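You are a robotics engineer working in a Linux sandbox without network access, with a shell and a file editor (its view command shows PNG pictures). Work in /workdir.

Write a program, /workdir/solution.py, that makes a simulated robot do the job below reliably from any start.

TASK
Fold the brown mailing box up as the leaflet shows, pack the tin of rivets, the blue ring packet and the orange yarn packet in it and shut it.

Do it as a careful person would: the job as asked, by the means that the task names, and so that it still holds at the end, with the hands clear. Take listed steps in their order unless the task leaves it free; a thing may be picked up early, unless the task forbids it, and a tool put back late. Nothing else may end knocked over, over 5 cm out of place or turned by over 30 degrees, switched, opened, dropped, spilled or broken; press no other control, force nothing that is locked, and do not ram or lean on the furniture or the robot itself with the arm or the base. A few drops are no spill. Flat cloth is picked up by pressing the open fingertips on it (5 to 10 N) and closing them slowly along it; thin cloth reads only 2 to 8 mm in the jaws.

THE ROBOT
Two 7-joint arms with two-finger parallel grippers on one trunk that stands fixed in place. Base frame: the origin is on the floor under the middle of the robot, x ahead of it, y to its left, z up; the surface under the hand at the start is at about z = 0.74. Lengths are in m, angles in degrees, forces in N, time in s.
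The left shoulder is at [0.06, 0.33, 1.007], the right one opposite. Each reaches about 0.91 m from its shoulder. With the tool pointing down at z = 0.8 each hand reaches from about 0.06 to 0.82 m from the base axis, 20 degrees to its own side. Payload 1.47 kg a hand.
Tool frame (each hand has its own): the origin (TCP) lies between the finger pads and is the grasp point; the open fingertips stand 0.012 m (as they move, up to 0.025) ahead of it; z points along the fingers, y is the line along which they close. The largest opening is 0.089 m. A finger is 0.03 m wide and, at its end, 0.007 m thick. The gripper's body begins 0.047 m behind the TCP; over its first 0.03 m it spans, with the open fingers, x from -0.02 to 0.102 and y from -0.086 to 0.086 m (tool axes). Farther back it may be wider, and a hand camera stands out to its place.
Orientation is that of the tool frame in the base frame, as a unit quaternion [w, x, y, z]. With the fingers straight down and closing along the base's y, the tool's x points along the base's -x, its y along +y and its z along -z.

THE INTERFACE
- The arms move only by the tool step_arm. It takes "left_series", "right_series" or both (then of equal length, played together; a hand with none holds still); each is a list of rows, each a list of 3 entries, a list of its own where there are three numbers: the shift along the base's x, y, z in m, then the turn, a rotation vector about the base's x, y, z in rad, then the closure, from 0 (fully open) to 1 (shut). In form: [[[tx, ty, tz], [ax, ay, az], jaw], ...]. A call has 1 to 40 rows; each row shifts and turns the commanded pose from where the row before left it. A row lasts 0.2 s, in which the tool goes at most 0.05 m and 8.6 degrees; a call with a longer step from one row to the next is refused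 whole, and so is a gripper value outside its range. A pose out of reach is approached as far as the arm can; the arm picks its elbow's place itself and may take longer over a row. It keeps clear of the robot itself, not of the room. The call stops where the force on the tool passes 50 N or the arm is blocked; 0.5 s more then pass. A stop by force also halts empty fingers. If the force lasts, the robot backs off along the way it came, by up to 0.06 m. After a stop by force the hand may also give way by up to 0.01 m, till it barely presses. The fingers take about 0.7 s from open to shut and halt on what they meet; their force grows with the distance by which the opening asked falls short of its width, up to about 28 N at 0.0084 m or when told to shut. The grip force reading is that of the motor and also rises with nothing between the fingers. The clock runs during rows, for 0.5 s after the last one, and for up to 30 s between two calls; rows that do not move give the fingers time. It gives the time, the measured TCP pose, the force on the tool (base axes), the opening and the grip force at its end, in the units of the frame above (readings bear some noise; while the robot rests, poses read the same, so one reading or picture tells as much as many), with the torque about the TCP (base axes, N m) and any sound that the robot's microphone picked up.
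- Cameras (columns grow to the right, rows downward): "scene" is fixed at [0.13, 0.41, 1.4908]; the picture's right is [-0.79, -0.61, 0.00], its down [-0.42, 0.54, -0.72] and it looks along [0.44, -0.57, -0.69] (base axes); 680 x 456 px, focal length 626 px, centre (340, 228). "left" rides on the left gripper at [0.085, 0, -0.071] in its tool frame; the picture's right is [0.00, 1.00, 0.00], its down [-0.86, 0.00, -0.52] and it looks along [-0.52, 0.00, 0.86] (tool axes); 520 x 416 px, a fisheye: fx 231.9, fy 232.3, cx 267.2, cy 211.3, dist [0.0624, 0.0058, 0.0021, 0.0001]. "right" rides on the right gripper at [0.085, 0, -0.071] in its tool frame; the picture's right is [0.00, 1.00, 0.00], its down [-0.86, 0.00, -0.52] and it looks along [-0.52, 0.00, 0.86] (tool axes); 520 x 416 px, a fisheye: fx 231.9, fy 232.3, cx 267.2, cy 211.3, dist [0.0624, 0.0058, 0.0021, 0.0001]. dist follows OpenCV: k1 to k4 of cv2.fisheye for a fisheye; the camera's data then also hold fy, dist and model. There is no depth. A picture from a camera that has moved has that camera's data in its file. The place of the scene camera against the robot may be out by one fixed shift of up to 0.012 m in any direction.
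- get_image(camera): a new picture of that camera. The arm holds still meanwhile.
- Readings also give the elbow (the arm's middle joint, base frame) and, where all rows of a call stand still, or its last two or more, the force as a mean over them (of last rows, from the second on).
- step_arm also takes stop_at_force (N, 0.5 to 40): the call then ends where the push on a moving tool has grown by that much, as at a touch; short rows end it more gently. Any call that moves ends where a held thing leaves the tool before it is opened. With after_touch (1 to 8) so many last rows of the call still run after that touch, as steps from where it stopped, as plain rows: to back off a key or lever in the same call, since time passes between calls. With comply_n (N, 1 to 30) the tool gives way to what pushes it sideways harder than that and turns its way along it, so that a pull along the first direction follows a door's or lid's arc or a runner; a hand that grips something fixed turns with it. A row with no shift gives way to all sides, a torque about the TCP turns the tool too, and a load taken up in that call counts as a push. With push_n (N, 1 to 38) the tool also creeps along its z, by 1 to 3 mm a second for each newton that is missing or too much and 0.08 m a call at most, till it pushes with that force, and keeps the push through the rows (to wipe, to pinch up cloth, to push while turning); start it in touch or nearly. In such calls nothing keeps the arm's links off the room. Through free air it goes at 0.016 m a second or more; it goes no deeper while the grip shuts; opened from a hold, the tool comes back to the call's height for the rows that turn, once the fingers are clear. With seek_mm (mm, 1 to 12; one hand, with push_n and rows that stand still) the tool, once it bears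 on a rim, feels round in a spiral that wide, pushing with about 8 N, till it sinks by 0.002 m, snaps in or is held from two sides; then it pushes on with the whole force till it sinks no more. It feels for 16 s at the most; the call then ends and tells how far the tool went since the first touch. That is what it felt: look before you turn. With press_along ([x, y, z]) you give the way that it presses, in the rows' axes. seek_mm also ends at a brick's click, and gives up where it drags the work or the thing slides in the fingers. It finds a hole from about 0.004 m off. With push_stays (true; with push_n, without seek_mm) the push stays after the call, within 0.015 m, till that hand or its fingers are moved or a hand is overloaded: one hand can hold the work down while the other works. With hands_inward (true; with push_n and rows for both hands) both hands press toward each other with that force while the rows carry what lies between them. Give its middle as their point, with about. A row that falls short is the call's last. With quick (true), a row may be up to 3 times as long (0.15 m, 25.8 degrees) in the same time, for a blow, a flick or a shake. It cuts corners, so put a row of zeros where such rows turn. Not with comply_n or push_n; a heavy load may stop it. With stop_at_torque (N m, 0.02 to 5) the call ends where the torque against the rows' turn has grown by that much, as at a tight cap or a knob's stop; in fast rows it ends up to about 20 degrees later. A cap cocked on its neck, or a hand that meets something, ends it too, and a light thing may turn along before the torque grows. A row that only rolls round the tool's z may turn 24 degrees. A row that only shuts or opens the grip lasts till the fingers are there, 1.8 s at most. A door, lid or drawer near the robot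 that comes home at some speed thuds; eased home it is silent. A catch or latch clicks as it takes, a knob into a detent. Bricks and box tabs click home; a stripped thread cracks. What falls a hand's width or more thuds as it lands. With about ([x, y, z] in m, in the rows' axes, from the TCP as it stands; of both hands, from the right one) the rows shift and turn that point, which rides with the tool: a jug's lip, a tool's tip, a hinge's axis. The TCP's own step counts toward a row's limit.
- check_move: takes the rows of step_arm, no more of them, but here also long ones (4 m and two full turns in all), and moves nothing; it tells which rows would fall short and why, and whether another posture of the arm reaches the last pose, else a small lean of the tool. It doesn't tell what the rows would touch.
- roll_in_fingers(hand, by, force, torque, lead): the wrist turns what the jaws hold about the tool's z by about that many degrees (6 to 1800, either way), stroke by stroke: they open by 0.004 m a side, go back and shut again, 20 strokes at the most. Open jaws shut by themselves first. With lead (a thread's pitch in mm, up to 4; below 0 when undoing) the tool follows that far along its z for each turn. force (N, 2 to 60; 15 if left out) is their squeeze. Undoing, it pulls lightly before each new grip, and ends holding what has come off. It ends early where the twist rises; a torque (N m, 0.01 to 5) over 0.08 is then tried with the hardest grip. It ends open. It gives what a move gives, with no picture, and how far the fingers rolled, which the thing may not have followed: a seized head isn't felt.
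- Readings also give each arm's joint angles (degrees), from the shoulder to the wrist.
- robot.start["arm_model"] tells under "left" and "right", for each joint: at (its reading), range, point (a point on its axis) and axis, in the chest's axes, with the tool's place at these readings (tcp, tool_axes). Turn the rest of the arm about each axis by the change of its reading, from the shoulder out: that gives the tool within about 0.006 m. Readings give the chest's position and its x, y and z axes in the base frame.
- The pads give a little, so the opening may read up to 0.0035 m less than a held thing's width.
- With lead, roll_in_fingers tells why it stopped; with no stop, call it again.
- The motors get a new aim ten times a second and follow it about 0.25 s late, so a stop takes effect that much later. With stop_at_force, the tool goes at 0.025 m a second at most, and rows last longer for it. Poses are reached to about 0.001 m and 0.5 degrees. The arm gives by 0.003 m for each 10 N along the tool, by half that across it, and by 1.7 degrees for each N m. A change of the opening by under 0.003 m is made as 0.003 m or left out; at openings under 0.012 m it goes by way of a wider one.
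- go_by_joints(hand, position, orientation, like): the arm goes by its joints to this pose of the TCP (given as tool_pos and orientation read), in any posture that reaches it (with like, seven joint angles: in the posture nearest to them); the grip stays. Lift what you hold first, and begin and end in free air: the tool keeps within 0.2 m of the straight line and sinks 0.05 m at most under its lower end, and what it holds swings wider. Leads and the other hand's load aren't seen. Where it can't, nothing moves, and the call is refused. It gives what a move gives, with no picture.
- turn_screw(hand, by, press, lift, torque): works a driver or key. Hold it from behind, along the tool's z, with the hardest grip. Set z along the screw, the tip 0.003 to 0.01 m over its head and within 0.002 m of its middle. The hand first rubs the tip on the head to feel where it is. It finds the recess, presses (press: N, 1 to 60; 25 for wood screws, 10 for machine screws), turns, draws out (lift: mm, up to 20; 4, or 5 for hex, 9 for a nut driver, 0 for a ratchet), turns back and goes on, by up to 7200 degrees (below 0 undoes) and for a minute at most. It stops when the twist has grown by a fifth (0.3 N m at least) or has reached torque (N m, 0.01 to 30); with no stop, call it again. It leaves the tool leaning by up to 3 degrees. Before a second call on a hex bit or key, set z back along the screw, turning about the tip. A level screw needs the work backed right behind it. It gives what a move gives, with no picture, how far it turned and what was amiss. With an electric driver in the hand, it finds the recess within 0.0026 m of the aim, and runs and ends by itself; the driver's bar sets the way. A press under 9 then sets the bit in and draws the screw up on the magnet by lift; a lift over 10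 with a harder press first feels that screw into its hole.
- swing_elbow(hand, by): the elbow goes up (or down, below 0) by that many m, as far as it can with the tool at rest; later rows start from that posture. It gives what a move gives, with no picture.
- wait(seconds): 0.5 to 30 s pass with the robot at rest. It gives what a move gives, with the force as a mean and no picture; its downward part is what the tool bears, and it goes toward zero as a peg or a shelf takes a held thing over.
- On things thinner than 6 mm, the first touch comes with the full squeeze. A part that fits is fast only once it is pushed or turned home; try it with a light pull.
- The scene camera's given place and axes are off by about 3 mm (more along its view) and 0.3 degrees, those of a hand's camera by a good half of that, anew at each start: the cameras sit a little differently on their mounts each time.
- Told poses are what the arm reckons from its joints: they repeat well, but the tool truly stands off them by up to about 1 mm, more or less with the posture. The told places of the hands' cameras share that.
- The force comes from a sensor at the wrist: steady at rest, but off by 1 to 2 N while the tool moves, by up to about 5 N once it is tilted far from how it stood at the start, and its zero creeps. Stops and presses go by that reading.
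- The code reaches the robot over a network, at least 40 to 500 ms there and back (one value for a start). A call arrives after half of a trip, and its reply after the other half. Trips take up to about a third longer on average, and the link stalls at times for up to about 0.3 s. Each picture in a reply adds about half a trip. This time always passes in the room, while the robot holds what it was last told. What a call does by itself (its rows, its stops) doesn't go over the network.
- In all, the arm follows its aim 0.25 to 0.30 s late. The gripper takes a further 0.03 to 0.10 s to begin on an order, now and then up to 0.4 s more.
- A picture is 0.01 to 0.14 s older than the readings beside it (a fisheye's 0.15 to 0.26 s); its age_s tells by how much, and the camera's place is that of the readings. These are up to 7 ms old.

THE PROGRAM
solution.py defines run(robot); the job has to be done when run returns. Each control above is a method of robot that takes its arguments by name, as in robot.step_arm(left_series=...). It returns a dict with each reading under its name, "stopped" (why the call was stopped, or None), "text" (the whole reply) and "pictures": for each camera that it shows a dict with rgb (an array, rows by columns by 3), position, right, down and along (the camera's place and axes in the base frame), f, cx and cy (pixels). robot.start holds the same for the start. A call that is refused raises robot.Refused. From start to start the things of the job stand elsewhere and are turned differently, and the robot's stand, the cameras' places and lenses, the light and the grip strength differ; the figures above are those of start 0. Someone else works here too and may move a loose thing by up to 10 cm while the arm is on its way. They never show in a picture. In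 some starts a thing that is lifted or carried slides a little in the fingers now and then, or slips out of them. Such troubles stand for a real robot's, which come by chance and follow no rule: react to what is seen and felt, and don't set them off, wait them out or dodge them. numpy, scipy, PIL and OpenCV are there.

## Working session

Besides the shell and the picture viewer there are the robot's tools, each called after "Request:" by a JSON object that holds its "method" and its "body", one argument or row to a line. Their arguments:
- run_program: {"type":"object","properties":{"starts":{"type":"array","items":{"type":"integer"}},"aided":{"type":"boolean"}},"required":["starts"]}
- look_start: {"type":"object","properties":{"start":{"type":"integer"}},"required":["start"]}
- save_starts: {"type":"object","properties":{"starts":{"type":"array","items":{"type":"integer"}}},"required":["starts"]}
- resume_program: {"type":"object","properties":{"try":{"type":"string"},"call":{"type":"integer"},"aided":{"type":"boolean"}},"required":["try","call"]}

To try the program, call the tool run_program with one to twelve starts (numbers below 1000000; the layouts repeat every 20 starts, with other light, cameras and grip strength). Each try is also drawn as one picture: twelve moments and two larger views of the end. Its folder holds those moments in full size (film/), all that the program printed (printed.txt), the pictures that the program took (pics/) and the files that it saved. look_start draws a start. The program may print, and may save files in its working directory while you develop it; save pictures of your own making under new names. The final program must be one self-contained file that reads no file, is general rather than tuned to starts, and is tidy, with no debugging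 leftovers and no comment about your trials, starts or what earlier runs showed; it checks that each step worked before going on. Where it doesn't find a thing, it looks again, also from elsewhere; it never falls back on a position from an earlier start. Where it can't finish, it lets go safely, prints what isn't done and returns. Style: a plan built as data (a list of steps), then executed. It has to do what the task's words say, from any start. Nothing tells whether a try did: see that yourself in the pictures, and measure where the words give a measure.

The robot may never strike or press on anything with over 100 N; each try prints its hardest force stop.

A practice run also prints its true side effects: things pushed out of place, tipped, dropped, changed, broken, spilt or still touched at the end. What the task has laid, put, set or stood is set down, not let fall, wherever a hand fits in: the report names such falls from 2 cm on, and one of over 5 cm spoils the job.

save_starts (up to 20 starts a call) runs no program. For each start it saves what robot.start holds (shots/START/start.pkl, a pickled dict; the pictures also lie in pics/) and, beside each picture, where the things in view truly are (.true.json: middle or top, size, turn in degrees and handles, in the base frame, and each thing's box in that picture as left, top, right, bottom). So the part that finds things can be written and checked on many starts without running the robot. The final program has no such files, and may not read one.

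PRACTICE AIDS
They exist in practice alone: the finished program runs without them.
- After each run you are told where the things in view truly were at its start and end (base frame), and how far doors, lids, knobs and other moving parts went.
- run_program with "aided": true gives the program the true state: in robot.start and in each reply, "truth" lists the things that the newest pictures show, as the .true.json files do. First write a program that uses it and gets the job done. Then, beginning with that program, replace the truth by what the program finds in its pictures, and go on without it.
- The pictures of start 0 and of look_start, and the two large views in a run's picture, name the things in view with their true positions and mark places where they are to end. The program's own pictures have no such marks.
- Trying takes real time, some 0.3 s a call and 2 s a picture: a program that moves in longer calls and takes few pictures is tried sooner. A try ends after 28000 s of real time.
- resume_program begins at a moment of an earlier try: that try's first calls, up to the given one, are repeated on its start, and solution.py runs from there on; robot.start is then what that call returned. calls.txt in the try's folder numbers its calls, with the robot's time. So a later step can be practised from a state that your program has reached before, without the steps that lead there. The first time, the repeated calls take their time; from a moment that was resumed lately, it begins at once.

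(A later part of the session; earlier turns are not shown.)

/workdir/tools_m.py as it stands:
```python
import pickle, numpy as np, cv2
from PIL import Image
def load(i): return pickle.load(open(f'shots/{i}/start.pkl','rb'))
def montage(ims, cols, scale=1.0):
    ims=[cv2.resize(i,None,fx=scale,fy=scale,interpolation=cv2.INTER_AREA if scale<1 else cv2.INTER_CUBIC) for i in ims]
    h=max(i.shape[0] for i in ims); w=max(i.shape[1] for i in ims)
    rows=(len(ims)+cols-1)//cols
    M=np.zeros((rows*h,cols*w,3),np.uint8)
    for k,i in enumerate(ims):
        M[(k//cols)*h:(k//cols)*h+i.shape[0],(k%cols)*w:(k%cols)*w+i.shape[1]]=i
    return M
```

View /workdir/v/scenes.png

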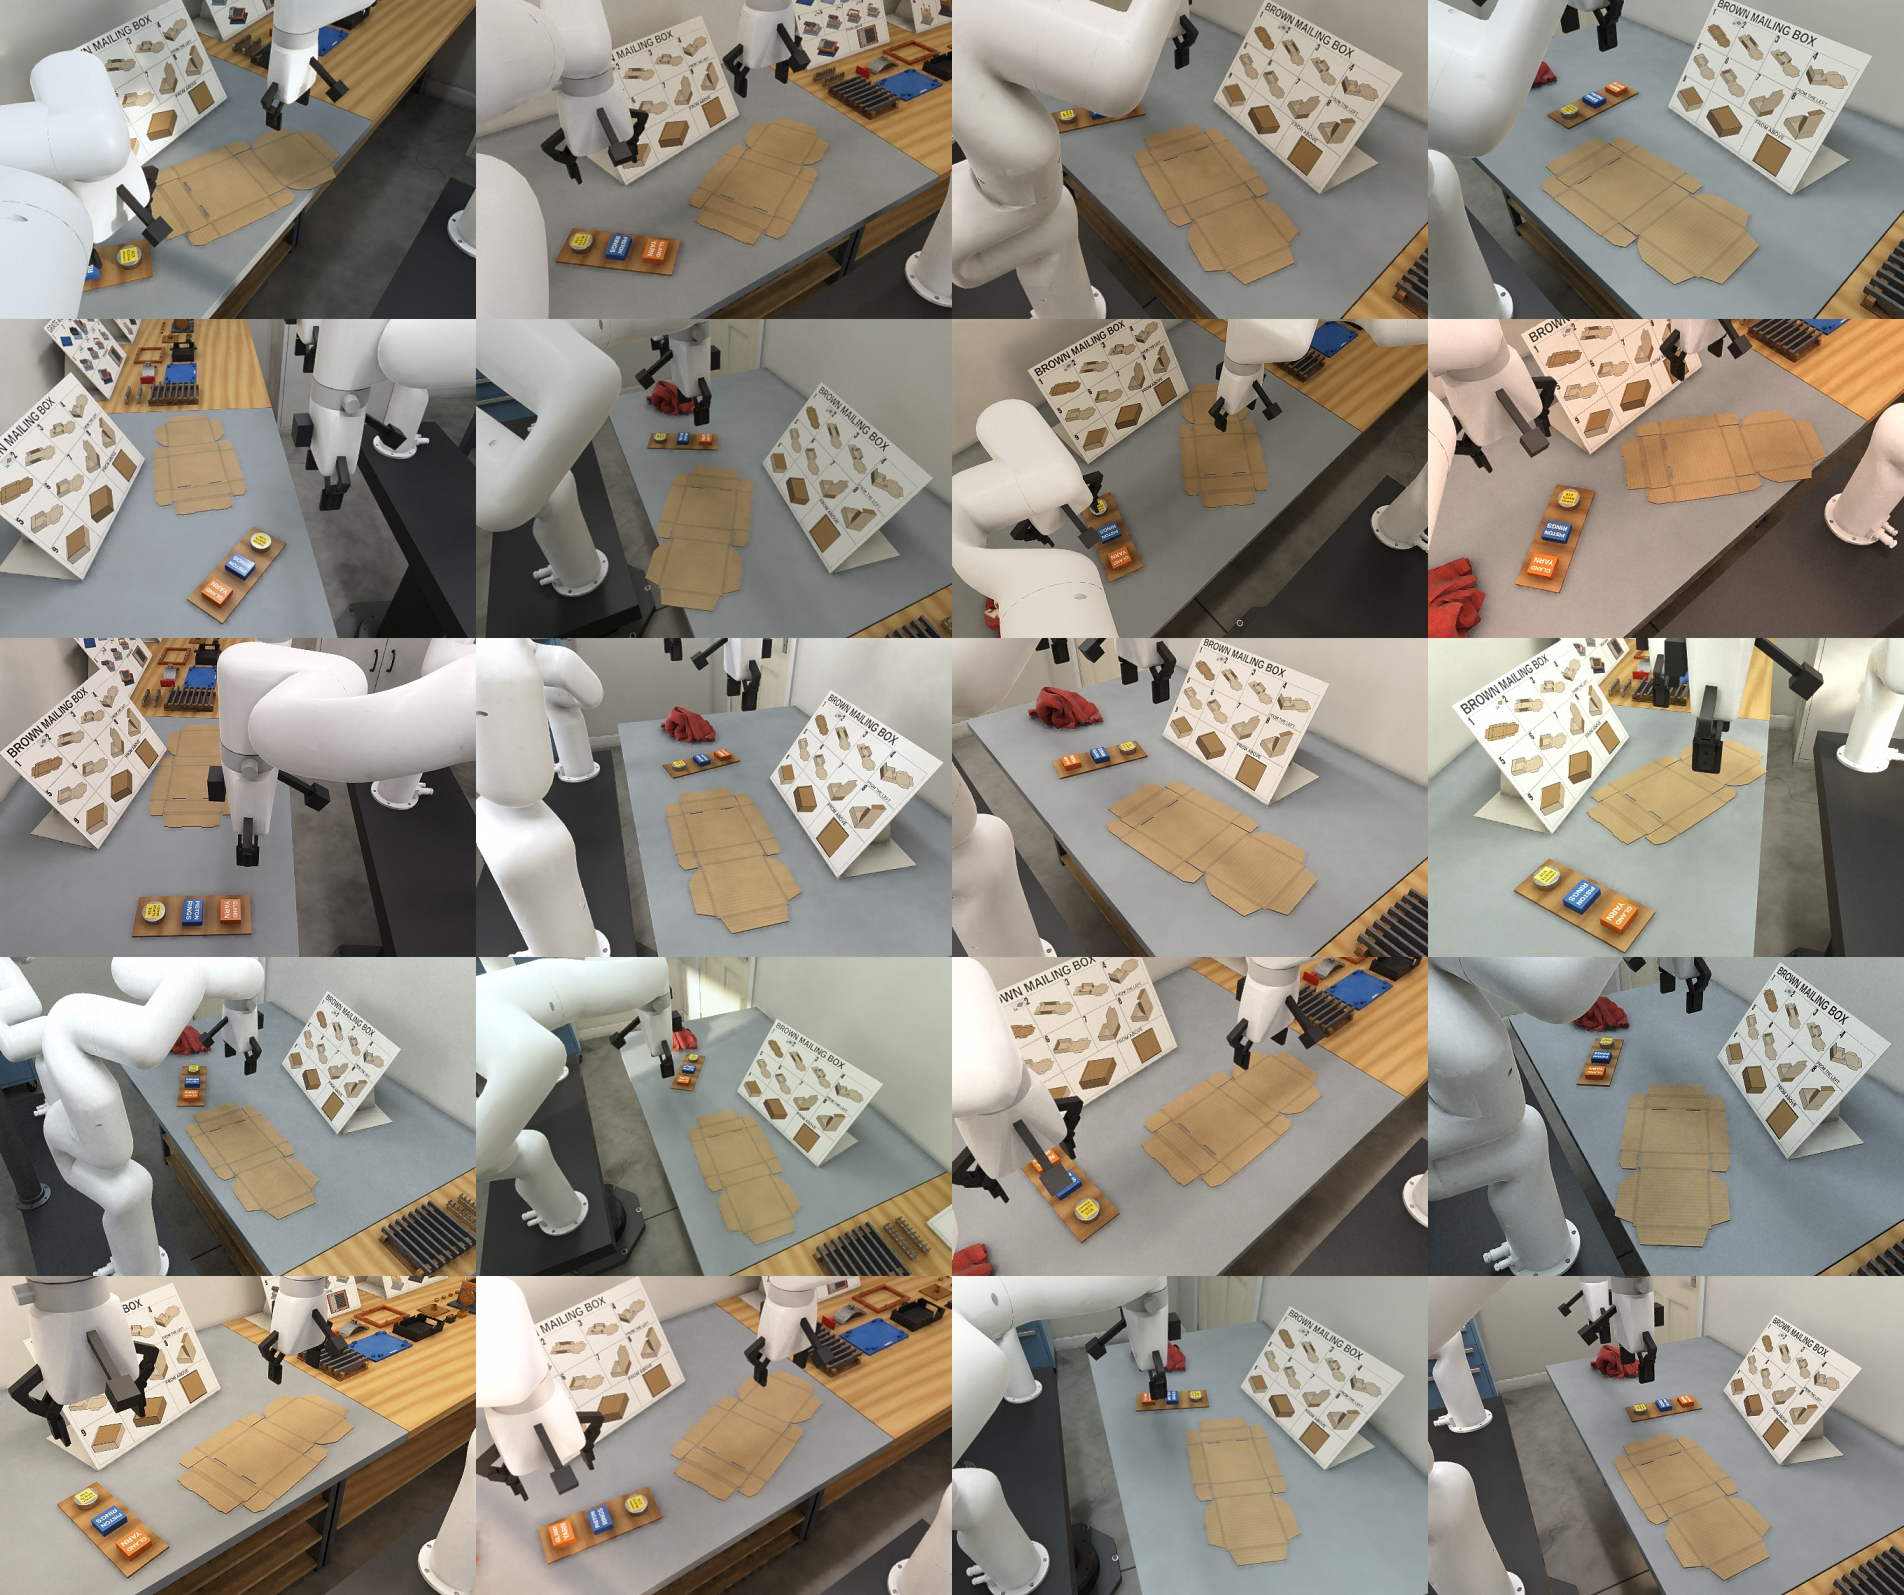

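View /workdir/v/s0.png

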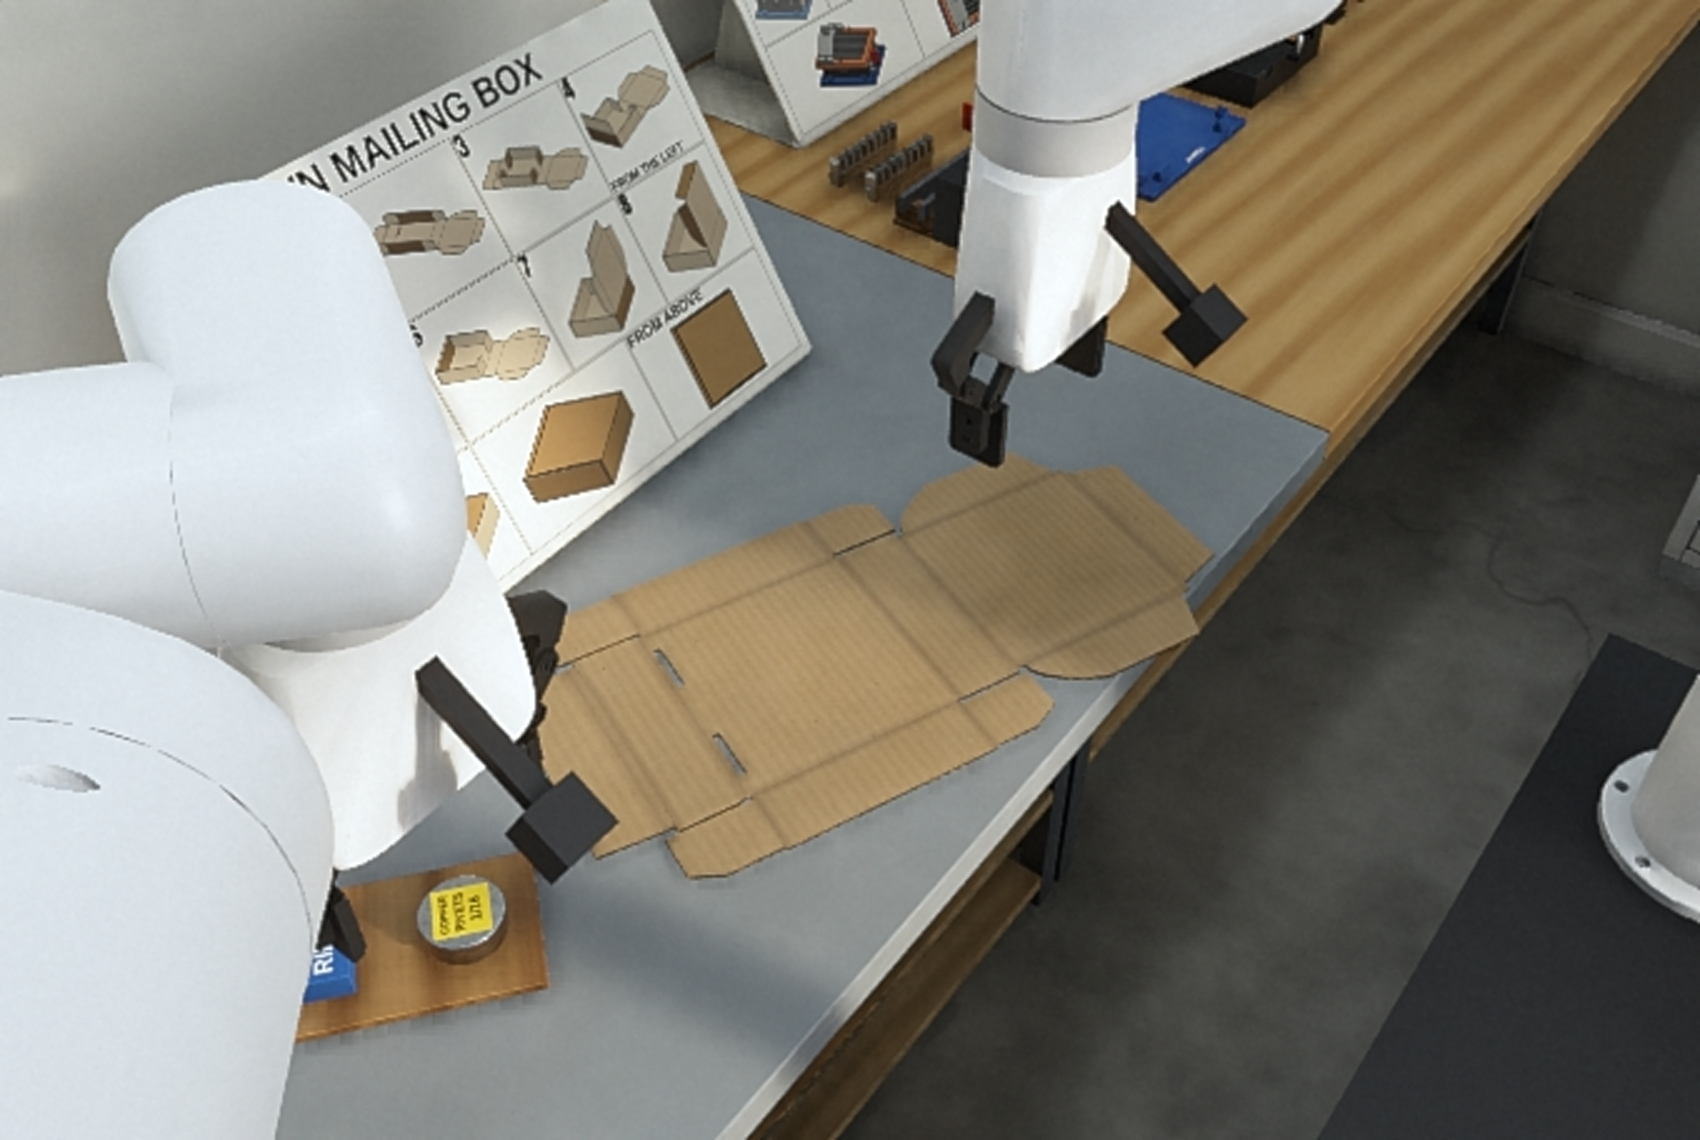

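```bash
cd /workdir; python3 -c "
from tools_m import *
import json
for i in [9,14,19]:
    T={}
    for c in ['scene','right','left']:
        for t in json.load(open(f'shots/{i}/pics/000_{c}.true.json'))['things']: T[t['name']]=t
    b=T['brown mailing box']; c=np.array(b['centre']); a=np.radians(b['yaw'])
    R=np.array([[np.cos(a),-np.sin(a),0],[np.sin(a),np.cos(a),0],[0,0,1]])
    print(i,b)
    for n,t in sorted(T.items()):
        if 'pivot' in t: print('  ',n[18:],'c',np.round(R.T@(np.array(t['centre'])-c)*1000,1),'piv',np.round(R.T@(np.array(t['pivot'])-c)*1000,1),'ax',np.round(R.T@t['axis'],2),'h',[np.round(R.T@(np.array(h)-c)*1000,1) for h in t.get('handles',[])],t['now'],t['shut_open'])
        elif 'mailing' not in n: print('   ',t)
for i in range(20):
    s=load(i); print(i,s['left_tool_pos'],s['right_tool_pos'],s['chest position'],s['chest axes'][0],s['pictures']['scene']['position'],s['pictures']['scene']['f'],s['pictures']['left']['f'],s['pictures']['left']['rgb'].shape,s['pictures']['scene']['rgb'].shape)
ims=[]
for i,(x0,y0) in [(3,(330,0)),(2,(360,0)),(10,(280,0)),(11,(20,0))]:
    ims.append(load(i)['pictures']['scene']['rgb'][y0:y0+300,x0:x0+320])
Image.fromarray(montage(ims,2,2.8)).save('v/leaf.png')
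"
```

```text
9 {'name': 'brown mailing box', 'centre': [0.402, -0.054, 0.741], 'size': [0.153, 0.153, 0.003], 'yaw': 178.0, 'tilt': 0, 'foot_top_z': [0.74, 0.743], 'box': [51, 108, 132, 190]}
    {'name': 'blue ring packet', 'centre': [0.444, 0.278, 0.754], 'size': [0.052, 0.04, 0.017], 'yaw': -78.0, 'tilt': 0, 'foot_top_z': [0.746, 0.763], 'box': [224, 154, 258, 183]}
    {'name': 'box folding leaflet', 'centre': [0.702, -0.088, 0.873], 'size': [0.42, 0.193, 0.265], 'yaw': -94.0, 'tilt': 0, 'foot_top_z': [0.74, 1.005], 'box': [5, 223, 201, 378]}
   back wall c [  0.5 100.1   0. ] piv [ 0.3 77.1  0. ] ax [ 1.   -0.01  0.  ] h [] -0.0 [90.0, 0.0]
   front wall c [  0.5 -99.    0. ] piv [  0.7 -76.    0. ] ax [-1.    0.01  0.  ] h [] -0.0 [90.0, 0.0]
   inner wall c [   0.2 -150.1    0. ] piv [   0.5 -128.1    0. ] ax [-1.    0.01  0.  ] h [array([  -0.3, -164.1,    0. ])] 0.0 [90.0, 0.0]
   left back ear c [-98.5  99.6   0. ] piv [-99.6  73.6   0. ] ax [ 1.   -0.01  0.  ] h [array([-89.2, 118. ,   0. ])] 0.0 [90.0, 0.0]
   left front ear c [ -98.5 -101.5    0. ] piv [-99.5 -72.5   0. ] ax [-1.    0.01  0.  ] h [array([ -89.8, -123.2,    0. ])] -0.0 [90.0, 0.0]
   left side c [-99.1   0.5   0. ] piv [-76.1   0.3   0. ] ax [0.01 1.   0.  ] h [] 0.0 [90.0, 0.0]
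   right front ear c [  99.6 -101.6    0. ] piv [ 99.6 -72.6   0. ] ax [-1.    0.01  0.  ] h [array([  94.4, -123.8,    0. ])] -0.0 [90.0, 0.0]
   right side c [99.   0.5  0. ] piv [77.   0.7  0. ] ax [-0.01 -1.    0.  ] h [] 0.0 [90.0, 0.0]
   wall top c [   0.4 -125.1    0. ] piv [   0.2 -121.1    0. ] ax [-1.    0.01  0.  ] h [] -0.0 [90.0, 0.0]
    {'name': 'orange yarn packet', 'centre': [0.521, 0.294, 0.754], 'size': [0.048, 0.042, 0.017], 'yaw': -78.0, 'tilt': 0, 'foot_top_z': [0.746, 0.763], 'box': [236, 191, 265, 217]}
    {'name': 'small picking board', 'centre': [0.444, 0.278, 0.743], 'size': [0.09, 0.24, 0.006], 'yaw': -78.0, 'tilt': 0, 'foot_top_z': [0.74, 0.746], 'box': [197, 97, 277, 222]}
    {'name': 'tin of rivets', 'centre': [0.366, 0.262, 0.754], 'size': [0.047, 0.047, 0.017], 'yaw': -78.0, 'tilt': 0, 'foot_top_z': [0.746, 0.763], 'box': [215, 112, 244, 140]}
14 {'name': 'brown mailing box', 'centre': [0.496, -0.154, 0.741], 'size': [0.153, 0.153, 0.003], 'yaw': -180.0, 'tilt': 0, 'foot_top_z': [0.74, 0.743], 'box': [31, 133, 111, 210]}
    {'name': 'blue ring packet', 'centre': [0.582, 0.197, 0.754], 'size': [0.052, 0.04, 0.017], 'yaw': -89.0, 'tilt': 0, 'foot_top_z': [0.746, 0.763], 'box': [217, 205, 248, 228]}
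   back wall c [-1. 99.  0.] piv [-1. 77.  0.] ax [1.   0.01 0.  ] h [] -0.0 [90.0, 0.0]
   front wall c [ -0. -99.   0.] piv [ -0. -77.   0.] ax [-1.   -0.01  0.  ] h [] -0.0 [90.0, 0.0]
   inner wall c [   1. -151.    0.] piv [   1. -128.    0.] ax [-1.   -0.01  0.  ] h [array([   1., -165.,    0.])] 0.0 [90.0, 0.0]
   left back ear c [-100.   98.    0.] piv [-100.   73.    0.] ax [1.   0.01 0.  ] h [array([-91., 117.,   0.])] 0.0 [90.0, 0.0]
   left side c [-99.  -1.   0.] piv [-77.   0.   0.] ax [-0.01  1.    0.  ] h [] -0.0 [90.0, 0.0]
   lid c [ -1. 193.   0.] piv [ -1. 122.   0.] ax [1.   0.01 0.  ] h [] 0.0 [90.0, 0.0]
   right back ear c [98. 99.  0.] piv [99. 74.  0.] ax [1.   0.01 0.  ] h [array([ 94., 118.,   0.])] 0.0 [90.0, 0.0]
   right front ear c [ 100. -101.    0.] piv [100. -73.   0.] ax [-1.   -0.01  0.  ] h [array([  95., -123.,    0.])] -0.0 [90.0, 0.0]
   right lid wing c [ 88. 197.   0.] piv [ 71. 194.   0.] ax [ 0.01 -1.    0.  ] h [array([100., 207.,   0.])] 0.0 [90.0, 0.0]
   right side c [99.  1.  0.] piv [76.  1.  0.] ax [ 0.01 -1.    0.  ] h [] -0.0 [90.0, 0.0]
   wall top c [   1. -125.    0.] piv [   1. -122.    0.] ax [-1.   -0.01  0.  ] h [] -0.0 [90.0, 0.0]
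    {'name': 'orange yarn packet', 'centre': [0.66, 0.198, 0.754], 'size': [0.048, 0.042, 0.017], 'yaw': -89.0, 'tilt': 0, 'foot_top_z': [0.746, 0.763], 'box': [223, 239, 249, 260]}
    {'name': 'tin of rivets', 'centre': [0.502, 0.196, 0.754], 'size': [0.047, 0.047, 0.017], 'yaw': -89.0, 'tilt': 0, 'foot_top_z': [0.746, 0.763], 'box': [214, 161, 243, 191]}
19 {'name': 'brown mailing box', 'centre': [0.511, -0.177, 0.741], 'size': [0.153, 0.153, 0.003], 'yaw': -179.0, 'tilt': 0, 'foot_top_z': [0.74, 0.743], 'box': [6, 127, 93, 214]}
    {'name': 'blue ring packet', 'centre': [0.634, 0.124, 0.754], 'size': [0.052, 0.04, 0.017], 'yaw': -97.0, 'tilt': 0, 'foot_top_z': [0.746, 0.763], 'box': [183, 228, 216, 256]}
   back wall c [  0.7 100.    0. ] piv [ 0.3 77.   0. ] ax [ 1.   -0.01  0.  ] h [] -0.0 [90.0, 0.0]
   front wall c [ -0.7 -99.    0. ] piv [ -0.3 -76.    0. ] ax [-1.    0.01  0.  ] h [] -0.0 [90.0, 0.0]
   inner wall c [  -1.6 -150.     0. ] piv [  -1.2 -128.     0. ] ax [-1.    0.01  0.  ] h [array([  -1.9, -164. ,    0. ])] 0.0 [90.0, 0.0]
   left front ear c [ -99.8 -100.3    0. ] piv [-100.3  -72.3    0. ] ax [-1.    0.01  0.  ] h [array([ -91.2, -122.4,    0. ])] -0.0 [90.0, 0.0]
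   left side c [-99.    1.7   0. ] piv [-77.    1.3   0. ] ax [0.01 1.   0.  ] h [] -0.0 [90.0, 0.0]
   right back ear c [99.7 98.3  0. ] piv [100.3  73.3   0. ] ax [ 1.   -0.01  0.  ] h [array([ 96.1, 117.3,   0. ])] 0.0 [90.0, 0.0]
   right front ear c [  98.2 -101.7    0. ] piv [ 98.7 -73.7   0. ] ax [-1.    0.01  0.  ] h [array([  93.8, -124.7,    0. ])] -0.0 [90.0, 0.0]
   right side c [99.  -0.7  0. ] piv [76.  -0.3  0. ] ax [-0.01 -1.    0.  ] h [] -0.0 [90.0, 0.0]
   wall top c [  -1.2 -125.     0. ] piv [  -1.1 -121.     0. ] ax [-1.    0.01  0.  ] h [] -0.0 [90.0, 0.0]
    {'name': 'orange yarn packet', 'centre': [0.712, 0.114, 0.754], 'size': [0.048, 0.042, 0.017], 'yaw': -97.0, 'tilt': 0, 'foot_top_z': [0.746, 0.763], 'box': [188, 261, 216, 286]}
    {'name': 'red club t-shirt', 'centre': [0.611, 0.478, 0.77], 'corners': [[0.52, 0.461, 0.769], [0.682, 0.374, 0.742], [0.696, 0.537, 0.747], [0.525, 0.56, 0.747]], 'top_z': 0.84, 'own_corners': [[0.577, 0.462, 0.747], [0.604, 0.46, 0.741], [0.669, 0.392, 0.741], [0.583, 0.578, 0.741]], 'lies_open': 0.21, 'neck': [0.653, 0.504, 0.741], 'box': [341, 174, 458, 275]}
    {'name': 'small picking board', 'centre': [0.634, 0.124, 0.743], 'size': [0.09, 0.24, 0.006], 'yaw': -97.0, 'tilt': 0, 'foot_top_z': [0.74, 0.746], 'box': [171, 167, 232, 287]}
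    {'name': 'tin of rivets', 'centre': [0.555, 0.134, 0.754], 'size': [0.047, 0.047, 0.017], 'yaw': -97.0, 'tilt': 0, 'foot_top_z': [0.746, 0.763], 'box': [182, 184, 215, 216]}
0 [0.4901, 0.2122, 0.9734] [0.4571, -0.1824, 0.9733] [0.0, -0.0003, 1.0068] [1.0, 0.0004, 0.0] [0.13   0.41   1.4908] 626.4 231.9 (416, 520, 3) (456, 680, 3)
1 [0.4311, 0.1697, 0.9992] [0.4354, -0.1563, 1.0502] [0.0001, 0.0, 1.0071] [1.0, 0.0004, 0.0] [-0.1431  0.3174  1.4672] 626.4 231.9 (416, 520, 3) (456, 680, 3)
2 [0.4205, 0.1931, 1.0429] [0.4362, -0.1554, 1.0439] [-0.0001, -0.0, 1.0071] [1.0, 0.0004, 0.0] [-0.0347 -0.7542  1.4677] 626.4 231.9 (416, 520, 3) (456, 680, 3)
3 [0.4555, 0.0844, 0.9848] [0.3885, -0.2516, 1.0839] [-0.0001, -0.0, 1.0069] [1.0, 0.0004, 0.0] [ 0.0071 -0.8077  1.3619] 626.4 231.9 (416, 520, 3) (456, 680, 3)
4 [0.4419, 0.1377, 1.0196] [0.3925, -0.2459, 1.065] [0.0, -0.0001, 1.0072] [1.0, 0.0004, 0.0] [0.6066 0.5736 1.4079] 536.0 231.9 (416, 520, 3) (456, 680, 3)
5 [0.434, 0.1609, 1.0283] [0.3789, -0.265, 1.0676] [0.0001, 0.0, 1.007] [1.0, 0.0004, 0.0] [ 0.1771 -0.8542  1.4278] 475.1 231.9 (416, 520, 3) (456, 680, 3)
6 [0.4945, 0.3091, 1.0385] [0.4876, -0.1266, 0.9972] [-0.0001, -0.0001, 1.0068] [1.0, 0.0004, 0.0] [0.1268 0.3458 1.6569] 530.1 231.9 (416, 520, 3) (456, 680, 3)
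7 [0.4281, 0.1753, 1.0711] [0.4219, -0.1909, 1.0226] [-0.0001, 0.0, 1.0071] [1.0, 0.0004, 0.0] [-0.0258  0.288   1.5589] 626.4 231.9 (416, 520, 3) (456, 680, 3)
8 [0.454, 0.0878, 1.0296] [0.4223, -0.3028, 1.0305] [0.0, -0.0001, 1.007] [1.0, 0.0004, 0.0] [0.4486 0.465  1.4741] 543.5 231.9 (416, 520, 3) (456, 680, 3)
9 [0.3785, 0.3265, 1.0825] [0.463, -0.0061, 1.0535] [-0.0001, 0.0, 1.0069] [1.0, 0.0, 0.0] [ 0.1971 -0.7289  1.3153] 511.3 231.9 (416, 520, 3) (456, 680, 3)
10 [0.3777, 0.1032, 1.0688] [0.4269, -0.1785, 1.0731] [0.0001, -0.0001, 1.0068] [1.0, 0.0004, 0.0] [ 0.0391 -0.8038  1.3977] 626.4 231.9 (416, 520, 3) (456, 680, 3)
11 [0.3937, 0.2435, 1.0759] [0.5239, -0.0904, 0.9858] [0.0001, -0.0001, 1.0071] [1.0, 0.0004, 0.0] [0.3551 0.6979 1.3372] 602.3 231.9 (416, 520, 3) (456, 680, 3)
12 [0.3952, 0.3255, 1.0632] [0.4536, -0.0919, 1.022] [-0.0001, -0.0, 1.0071] [1.0, 0.0004, 0.0] [-0.0236 -0.9015  1.5956] 626.4 231.9 (416, 520, 3) (456, 680, 3)
13 [0.4847, 0.1167, 0.9918] [0.4082, -0.2175, 1.0664] [-0.0, 0.0001, 1.0069] [1.0, 0.0004, 0.0] [ 0.2775 -0.8368  1.5062] 422.4 231.9 (416, 520, 3) (456, 680, 3)
14 [0.44, 0.2577, 1.039] [0.4296, -0.1729, 0.9984] [-0.0001, 0.0, 1.0072] [1.0, 0.0004, 0.0] [0.073  0.3083 1.5173] 611.6 231.9 (416, 520, 3) (456, 680, 3)
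15 [0.4216, 0.1905, 1.0557] [0.4369, -0.1509, 1.0569] [0.0001, -0.0, 1.007] [1.0, 0.0004, 0.0] [ 0.0601 -0.7634  1.3818] 564.0 231.9 (416, 520, 3) (456, 680, 3)
16 [0.3753, 0.1117, 1.0716] [0.4495, -0.2884, 0.9744] [0.0001, 0.0, 1.0071] [1.0, 0.0004, 0.0] [-0.0729  0.2468  1.3921] 626.4 231.9 (416, 520, 3) (456, 680, 3)
17 [0.4348, 0.1584, 1.0439] [0.464, -0.2863, 1.0182] [-0.0, -0.0, 1.0069] [1.0, 0.0004, 0.0] [-0.0025  0.1935  1.5335] 626.4 231.9 (416, 520, 3) (456, 680, 3)
18 [0.4253, 0.1822, 1.0449] [0.4122, -0.2106, 1.0821] [-0.0001, -0.0002, 1.0072] [1.0, 0.0004, 0.0] [ 0.3045 -0.7622  1.4751] 489.3 231.9 (416, 520, 3) (456, 680, 3)
19 [0.4795, 0.2358, 0.9842] [0.4395, -0.1441, 1.0409] [0.0, -0.0001, 1.0071] [1.0, 0.0004, 0.0] [ 0.1884 -0.7568  1.3447] 493.6 231.9 (416, 520, 3) (456, 680, 3)
```

View /workdir/v/leaf.png

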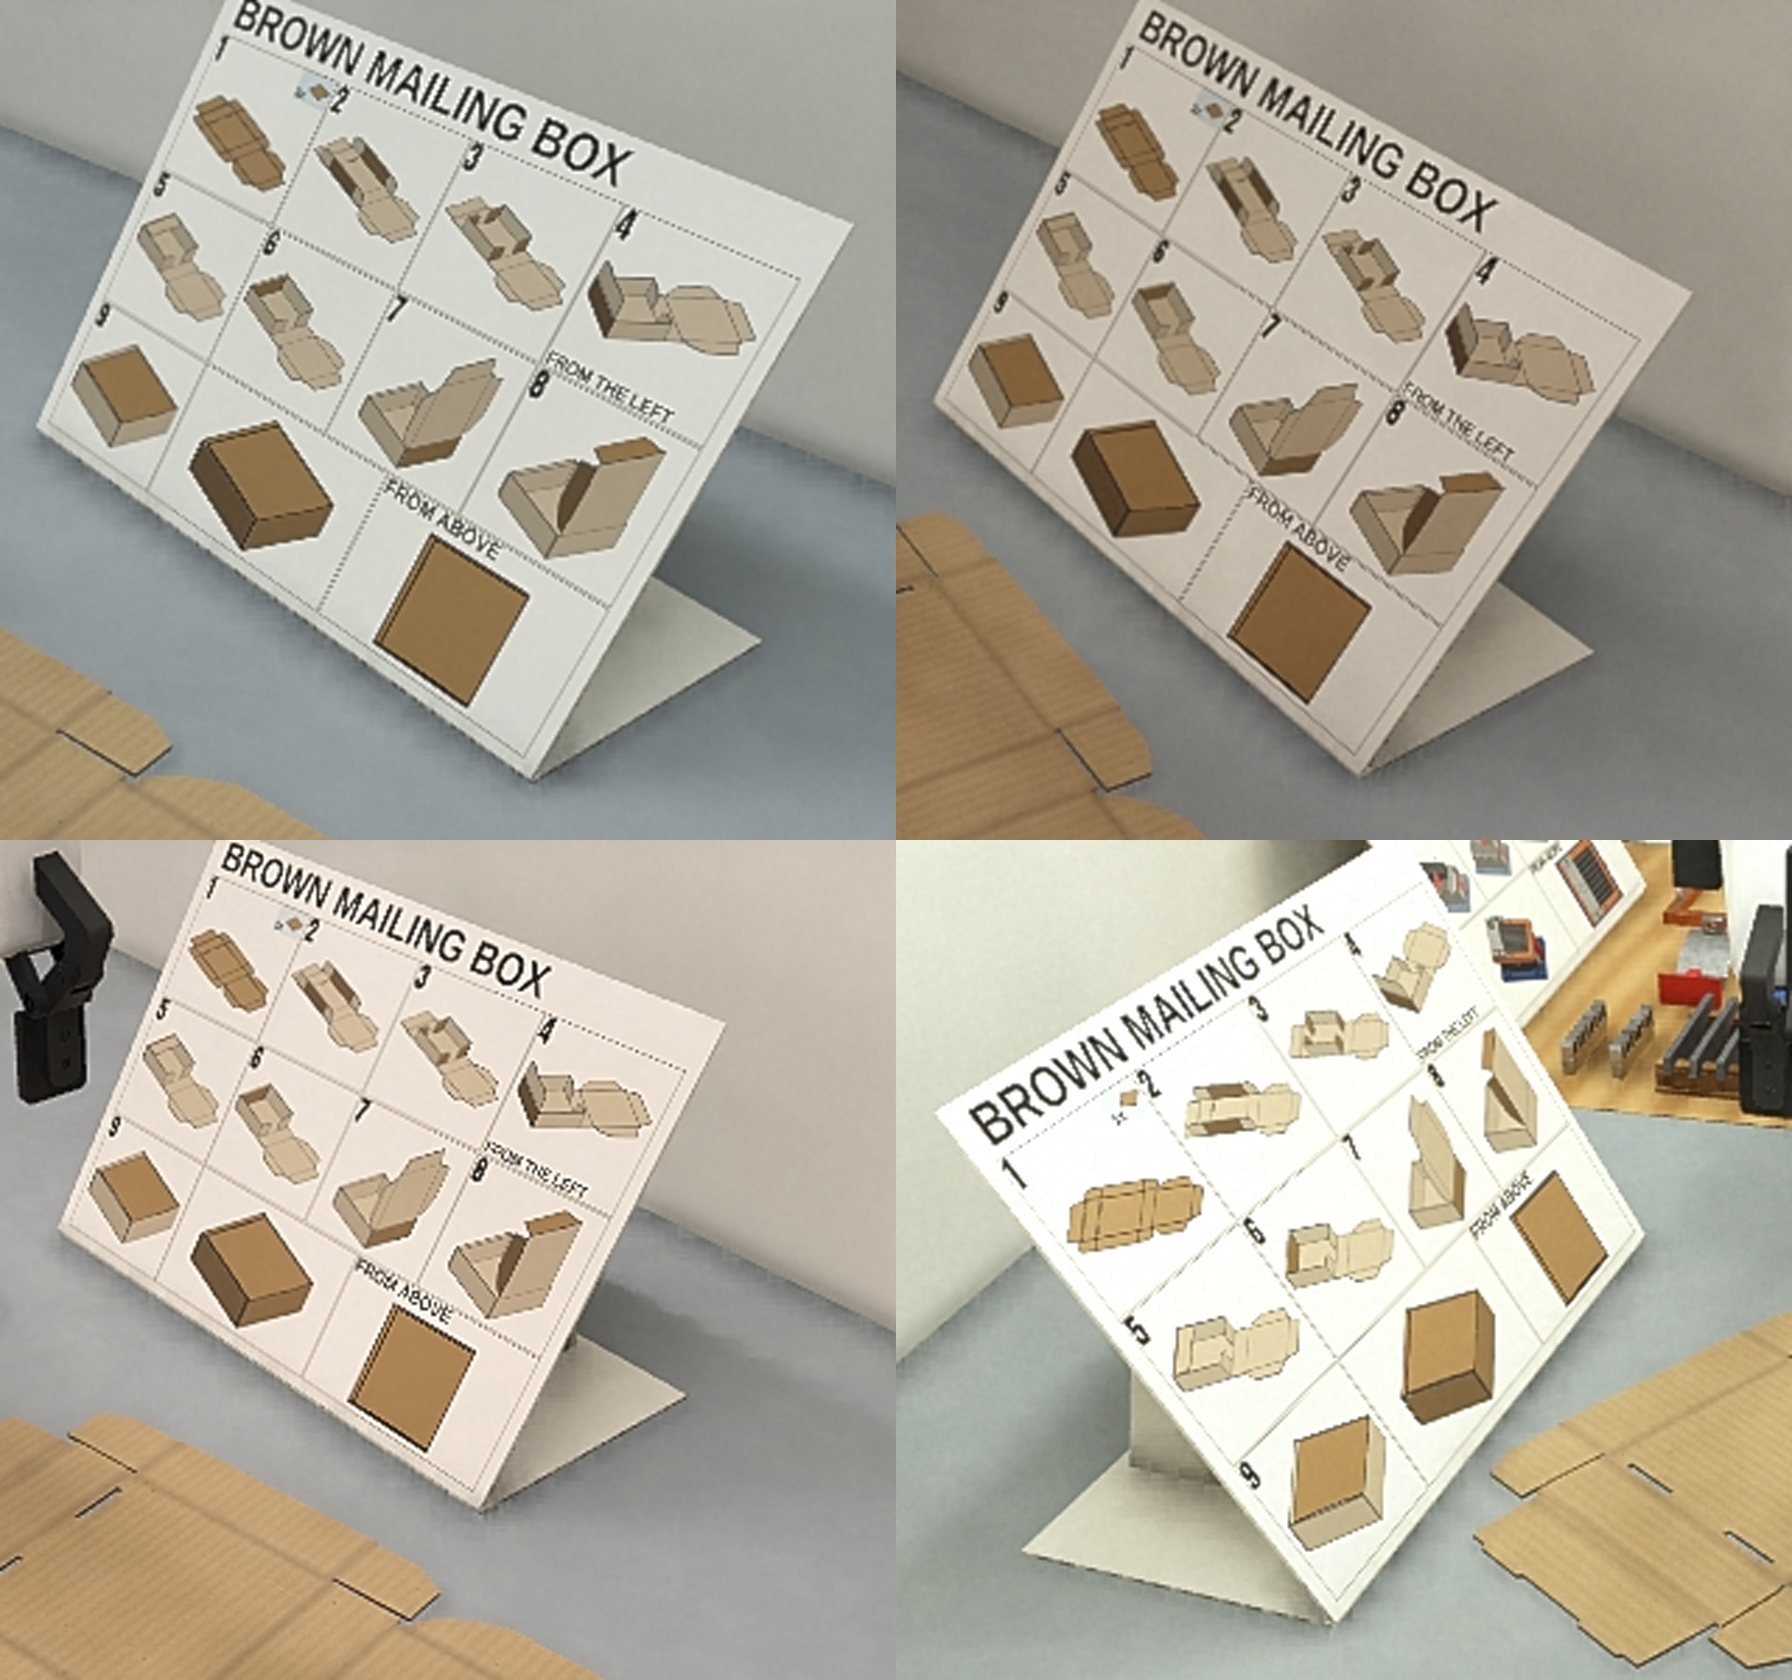

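```bash
cd /workdir; cat > solution.py <<'E'
import numpy as np, time, pickle
from scipy.spatial.transform import Rotation as Rot
def q2R(q): return Rot.from_quat([q[1],q[2],q[3],q[0]]).as_matrix()
DOWN=np.diag([-1.,1,-1])
def run(robot):
    st=robot.start
    print([k for k in dir(robot) if not k.startswith('_')])
    P={h:np.array(st[h+'_tool_pos']) for h in('left','right')}
    R={h:q2R(st[h+'_orientation']) for h in('left','right')}
    def go(h,p,Rn,jaw=0):
        d=np.array(p)-P[h]; rv=Rot.from_matrix(Rn@R[h].T).as_rotvec()
        n=int(max(1,np.ceil(np.linalg.norm(d)/0.04),np.ceil(np.linalg.norm(rv)/0.14)))
        t=time.time()
        r=robot.step_arm(**{h+'_series':[[list(d/n),list(rv/n),jaw]]*n})
        print('took',time.time()-t, list(r['pictures'].keys()) if r.get('pictures') else None, r['stopped'])
        P[h]=np.array(p);R[h]=Rn
        return r
    pics=[]
    def pic(c):
        t=time.time(); r=robot.get_image(camera=c); pics.append(r['pictures'][c]); print('pic',time.time()-t,r.keys())
        return r
    r=go('left',[0.40,0.35,1.05],DOWN)
    print(r['text']); print(r.keys()); print(r.get('truth'))
    Rl=Rot.from_rotvec([0,np.radians(-35),0]).as_matrix()@DOWN
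    for y in(0.0,-0.09,-0.18):
      for z in (0.95,0.87):
        go('right',[0.585-(0.95-z)*0.6,y,z],Rl); r=pic('right')
    print(r['text'])
    Rv=Rot.from_rotvec([0,np.radians(20),0]).as_matrix()@DOWN
    for y in(0.06,-0.06,-0.15,-0.28):
        go('right',[0.44,y,0.84],Rv); pic('right')
    go('right',[0.44,-0.1,0.92],Rv); pic('right')
    pic('scene')
    go('right',[0.44,-0.1,0.92],Rv,1); pic('right');pic('scene')
    pickle.dump(pics,open('pics.pkl','wb'))
E
```

```text
(no output)
```

Request:
{"method": "run_program", "body": {
  "starts": [9],
  "aided": true
}}

```text
start 9: the program ran to its end; ended at 24 s after 27 calls; force stops 0; side effects: none; picture: runs/002_start9/film.png
truly, at the start (base frame, m): brown mailing box middle [0.402, -0.054, 0.741], turned 178.0 degrees; tin of rivets middle [0.366, 0.262, 0.754], turned -78.0 degrees; brown mailing box inside top [0.402, -0.056, 0.743], turned 178.0 degrees; blue ring packet middle [0.444, 0.278, 0.754], turned -78.0 degrees; orange yarn packet middle [0.521, 0.294, 0.754], turned -78.0 degrees; brown mailing box left side middle [0.501, -0.058, 0.741], turned to 0.0 degrees (shut 90.0, open 0.0); brown mailing box left front ear middle [0.504, 0.044, 0.741], turned to -0.0 degrees (shut 90.0, open 0.0); brown mailing box front wall middle [0.405, 0.045, 0.741], turned to -0.0 degrees (shut 90.0, open 0.0); brown mailing box wall top middle [0.406, 0.071, 0.741], turned to -0.0 degrees (shut 90.0, open 0.0); brown mailing box inner wall middle [0.407, 0.096, 0.741], turned to 0.0 degrees (shut 90.0, open 0.0); box folding leaflet middle [0.702, -0.088, 0.873], turned -94.0 degrees; brown mailing box left back ear middle [0.497, -0.157, 0.741], turned to 0.0 degrees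 (shut 90.0, open 0.0); small picking board middle [0.444, 0.278, 0.743], turned -78.0 degrees; brown mailing box back wall middle [0.398, -0.154, 0.741], turned to -0.0 degrees (shut 90.0, open 0.0); brown mailing box right side middle [0.303, -0.051, 0.741], turned to 0.0 degrees (shut 90.0, open 0.0); brown mailing box right front ear middle [0.306, 0.051, 0.741], turned to -0.0 degrees (shut 90.0, open 0.0)
truly, at the end (base frame, m): brown mailing box middle [0.402, -0.054, 0.741], turned 178.0 degrees; tin of rivets middle [0.366, 0.262, 0.754], turned -78.0 degrees; brown mailing box inside top [0.402, -0.056, 0.743], turned 178.0 degrees; blue ring packet middle [0.444, 0.278, 0.754], turned -78.0 degrees; orange yarn packet middle [0.521, 0.294, 0.754], turned -78.0 degrees; brown mailing box back wall middle [0.398, -0.154, 0.741], turned to -0.0 degrees (shut 90.0, open 0.0); brown mailing box left side middle [0.501, -0.058, 0.741], turned to 0.0 degrees (shut 90.0, open 0.0); brown mailing box left back ear middle [0.497, -0.157, 0.741], turned to 0.0 degrees (shut 90.0, open 0.0); brown mailing box right side middle [0.303, -0.051, 0.741], turned to 0.0 degrees (shut 90.0, open 0.0); brown mailing box right back ear middle [0.299, -0.149, 0.741], turned to 0.0 degrees (shut 90.0, open 0.0); brown mailing box front wall middle [0.405, 0.045, 0.741], turned to -0.0 degrees (shut 90.0, open 0.0); brown mailing box lid middle [0.395, -0.248, 0.741], turned to 0.0 degrees (shut 90.0, open 0.0); brown mailing box left front ear middle [0.504, 0.044, 0.741], turned to -0.0 degrees (shut 90.0, open 0.0); brown mailing box left lid wing middle [0.484, -0.254, 0.741], turned to 0.0 degrees (shut 90.0, open 0.0); brown mailing box wall top middle [0.406, 0.071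, 0.741], turned to -0.0 degrees (shut 90.0, open 0.0); brown mailing box right lid wing middle [0.306, -0.247, 0.741], turned to 0.0 degrees (shut 90.0, open 0.0)
truly, parts that move: brown mailing box left side turns from 90 (shut) to 0 (open) degrees: 0 at the start, 0 to 0 on the way, 0 at the end; brown mailing box left front ear turns from 90 (shut) to 0 (open) degrees: -0 at the start, -0 to -0 on the way, -0 at the end; brown mailing box front wall turns from 90 (shut) to 0 (open) degrees: -0 at the start, -0 to -0 on the way, -0 at the end; brown mailing box wall top turns from 90 (shut) to 0 (open) degrees: -0 at the start, -0 to -0 on the way, -0 at the end; brown mailing box inner wall turns from 90 (shut) to 0 (open) degrees: 0 at the start, 0 to 0 on the way, 0 at the end; brown mailing box left back ear turns from 90 (shut) to 0 (open) degrees: 0 at the start, 0 to 0 on the way, 0 at the end; brown mailing box back wall turns from 90 (shut) to 0 (open) degrees: -0 at the start, -0 to -0 on the way, -0 at the end; brown mailing box right side turns from 90 (shut) to 0 (open) degrees: 0 at the start, 0 to 0 on the way, 0 at the end
rs': [[0.427, 0.512, 0.747], [0.454, 0.51, 0.741], [0.519, 0.442, 0.741], [0.433, 0.628, 0.741]], 'lies_open': 0.21, 'neck': [0.504, 0.553, 0.741]}, {'name': 'box folding leaflet', 'centre': [0.702, -0.088, 0.873], 'size': [0.42, 0.193, 0.265], 'yaw': -94.0, 'tilt': 0, 'foot_top_z': [0.74, 1.005]}, {'name': 'brown mailing box left back ear', 'centre': [0.497, -0.157, 0.741], 'handles': [[0.487, -0.175, 0.741]], 'moves': 'turns', 'axis': [-1.0, 0.04, 0.0], 'pivot': [0.499, -0.131, 0.741], 'now': 0.0, 'shut_open': [90.0, 0.0]}, {'name': 'brown mailing box back wall', 'centre': [0.398, -0.154, 0.741], 'moves': 'turns', 'axis': [-1.0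, 0.04, 0.0], 'pivot': [0.399, -0.131, 0.741], 'now': -0.0, 'shut_open': [90.0, 0.0]}, {'name': 'brown mailing box right side', 'centre': [0.303, -0.051, 0.741], 'moves': 'turns', 'axis': [0.04, 1.0, 0.0], 'pivot': [0.325, -0.052, 0.741], 'now': 0.0, 'shut_open': [90.0, 0.0]}]
took 1.5497519969940186 None None
pic 1.671342134475708 dict_keys(['stopped', 'text', 'taken', 'truth', 'pictures'])
took 1.1671881675720215 None None
pic 1.5542893409729004 dict_keys(['stopped', 'text', 'taken', 'truth', 'pictures'])
took 1.5035715103149414 None None
pic 1.9751205444335938 dict_keys(['stopped', 'text', 'taken', 'truth', 'pictures'])
took 1.238673448562622 None None
pic 1.4925222396850586 dict_keys(['stopped', 'text', 'taken', 'truth', 'pictures'])
took 1.5347557067871094 None None
pic 1.5290887355804443 dict_keys(['stopped', 'text', 'taken', 'truth', 'pictures'])
took 1.287111520767212 None None
pic 1.473299264907837 dict_keys(['stopped', 'text', 'taken', 'truth', 'pictures'])
taken
took 1.7903931140899658 None None
pic 1.7479581832885742 dict_keys(['stopped', 'text', 'taken', 'truth', 'pictures'])
took 1.7528772354125977 None None
pic 1.5129921436309814 dict_keys(['stopped', 'text', 'taken', 'truth', 'pictures'])
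took 0.9905831813812256 None None
pic 1.5235626697540283 dict_keys(['stopped', 'text', 'taken', 'truth', 'pictures'])
took 1.1637225151062012 None None
pic 1.6102728843688965 dict_keys(['stopped', 'text', 'taken', 'truth', 'pictures'])
took 1.596006155014038 None None
pic 1.4764173030853271 dict_keys(['stopped', 'text', 'taken', 'truth', 'pictures'])
pic 1.0228662490844727 dict_keys(['stopped', 'text', 'taken', 'truth', 'pictures'])
took 1.0527913570404053 None None
pic 1.3900446891784668 dict_keys(['stopped', 'text', 'taken', 'truth', 'pictures'])
pic 0.9530785083770752 dict_keys(['stopped', 'text', 'taken', 'truth', 'pictures'])
```

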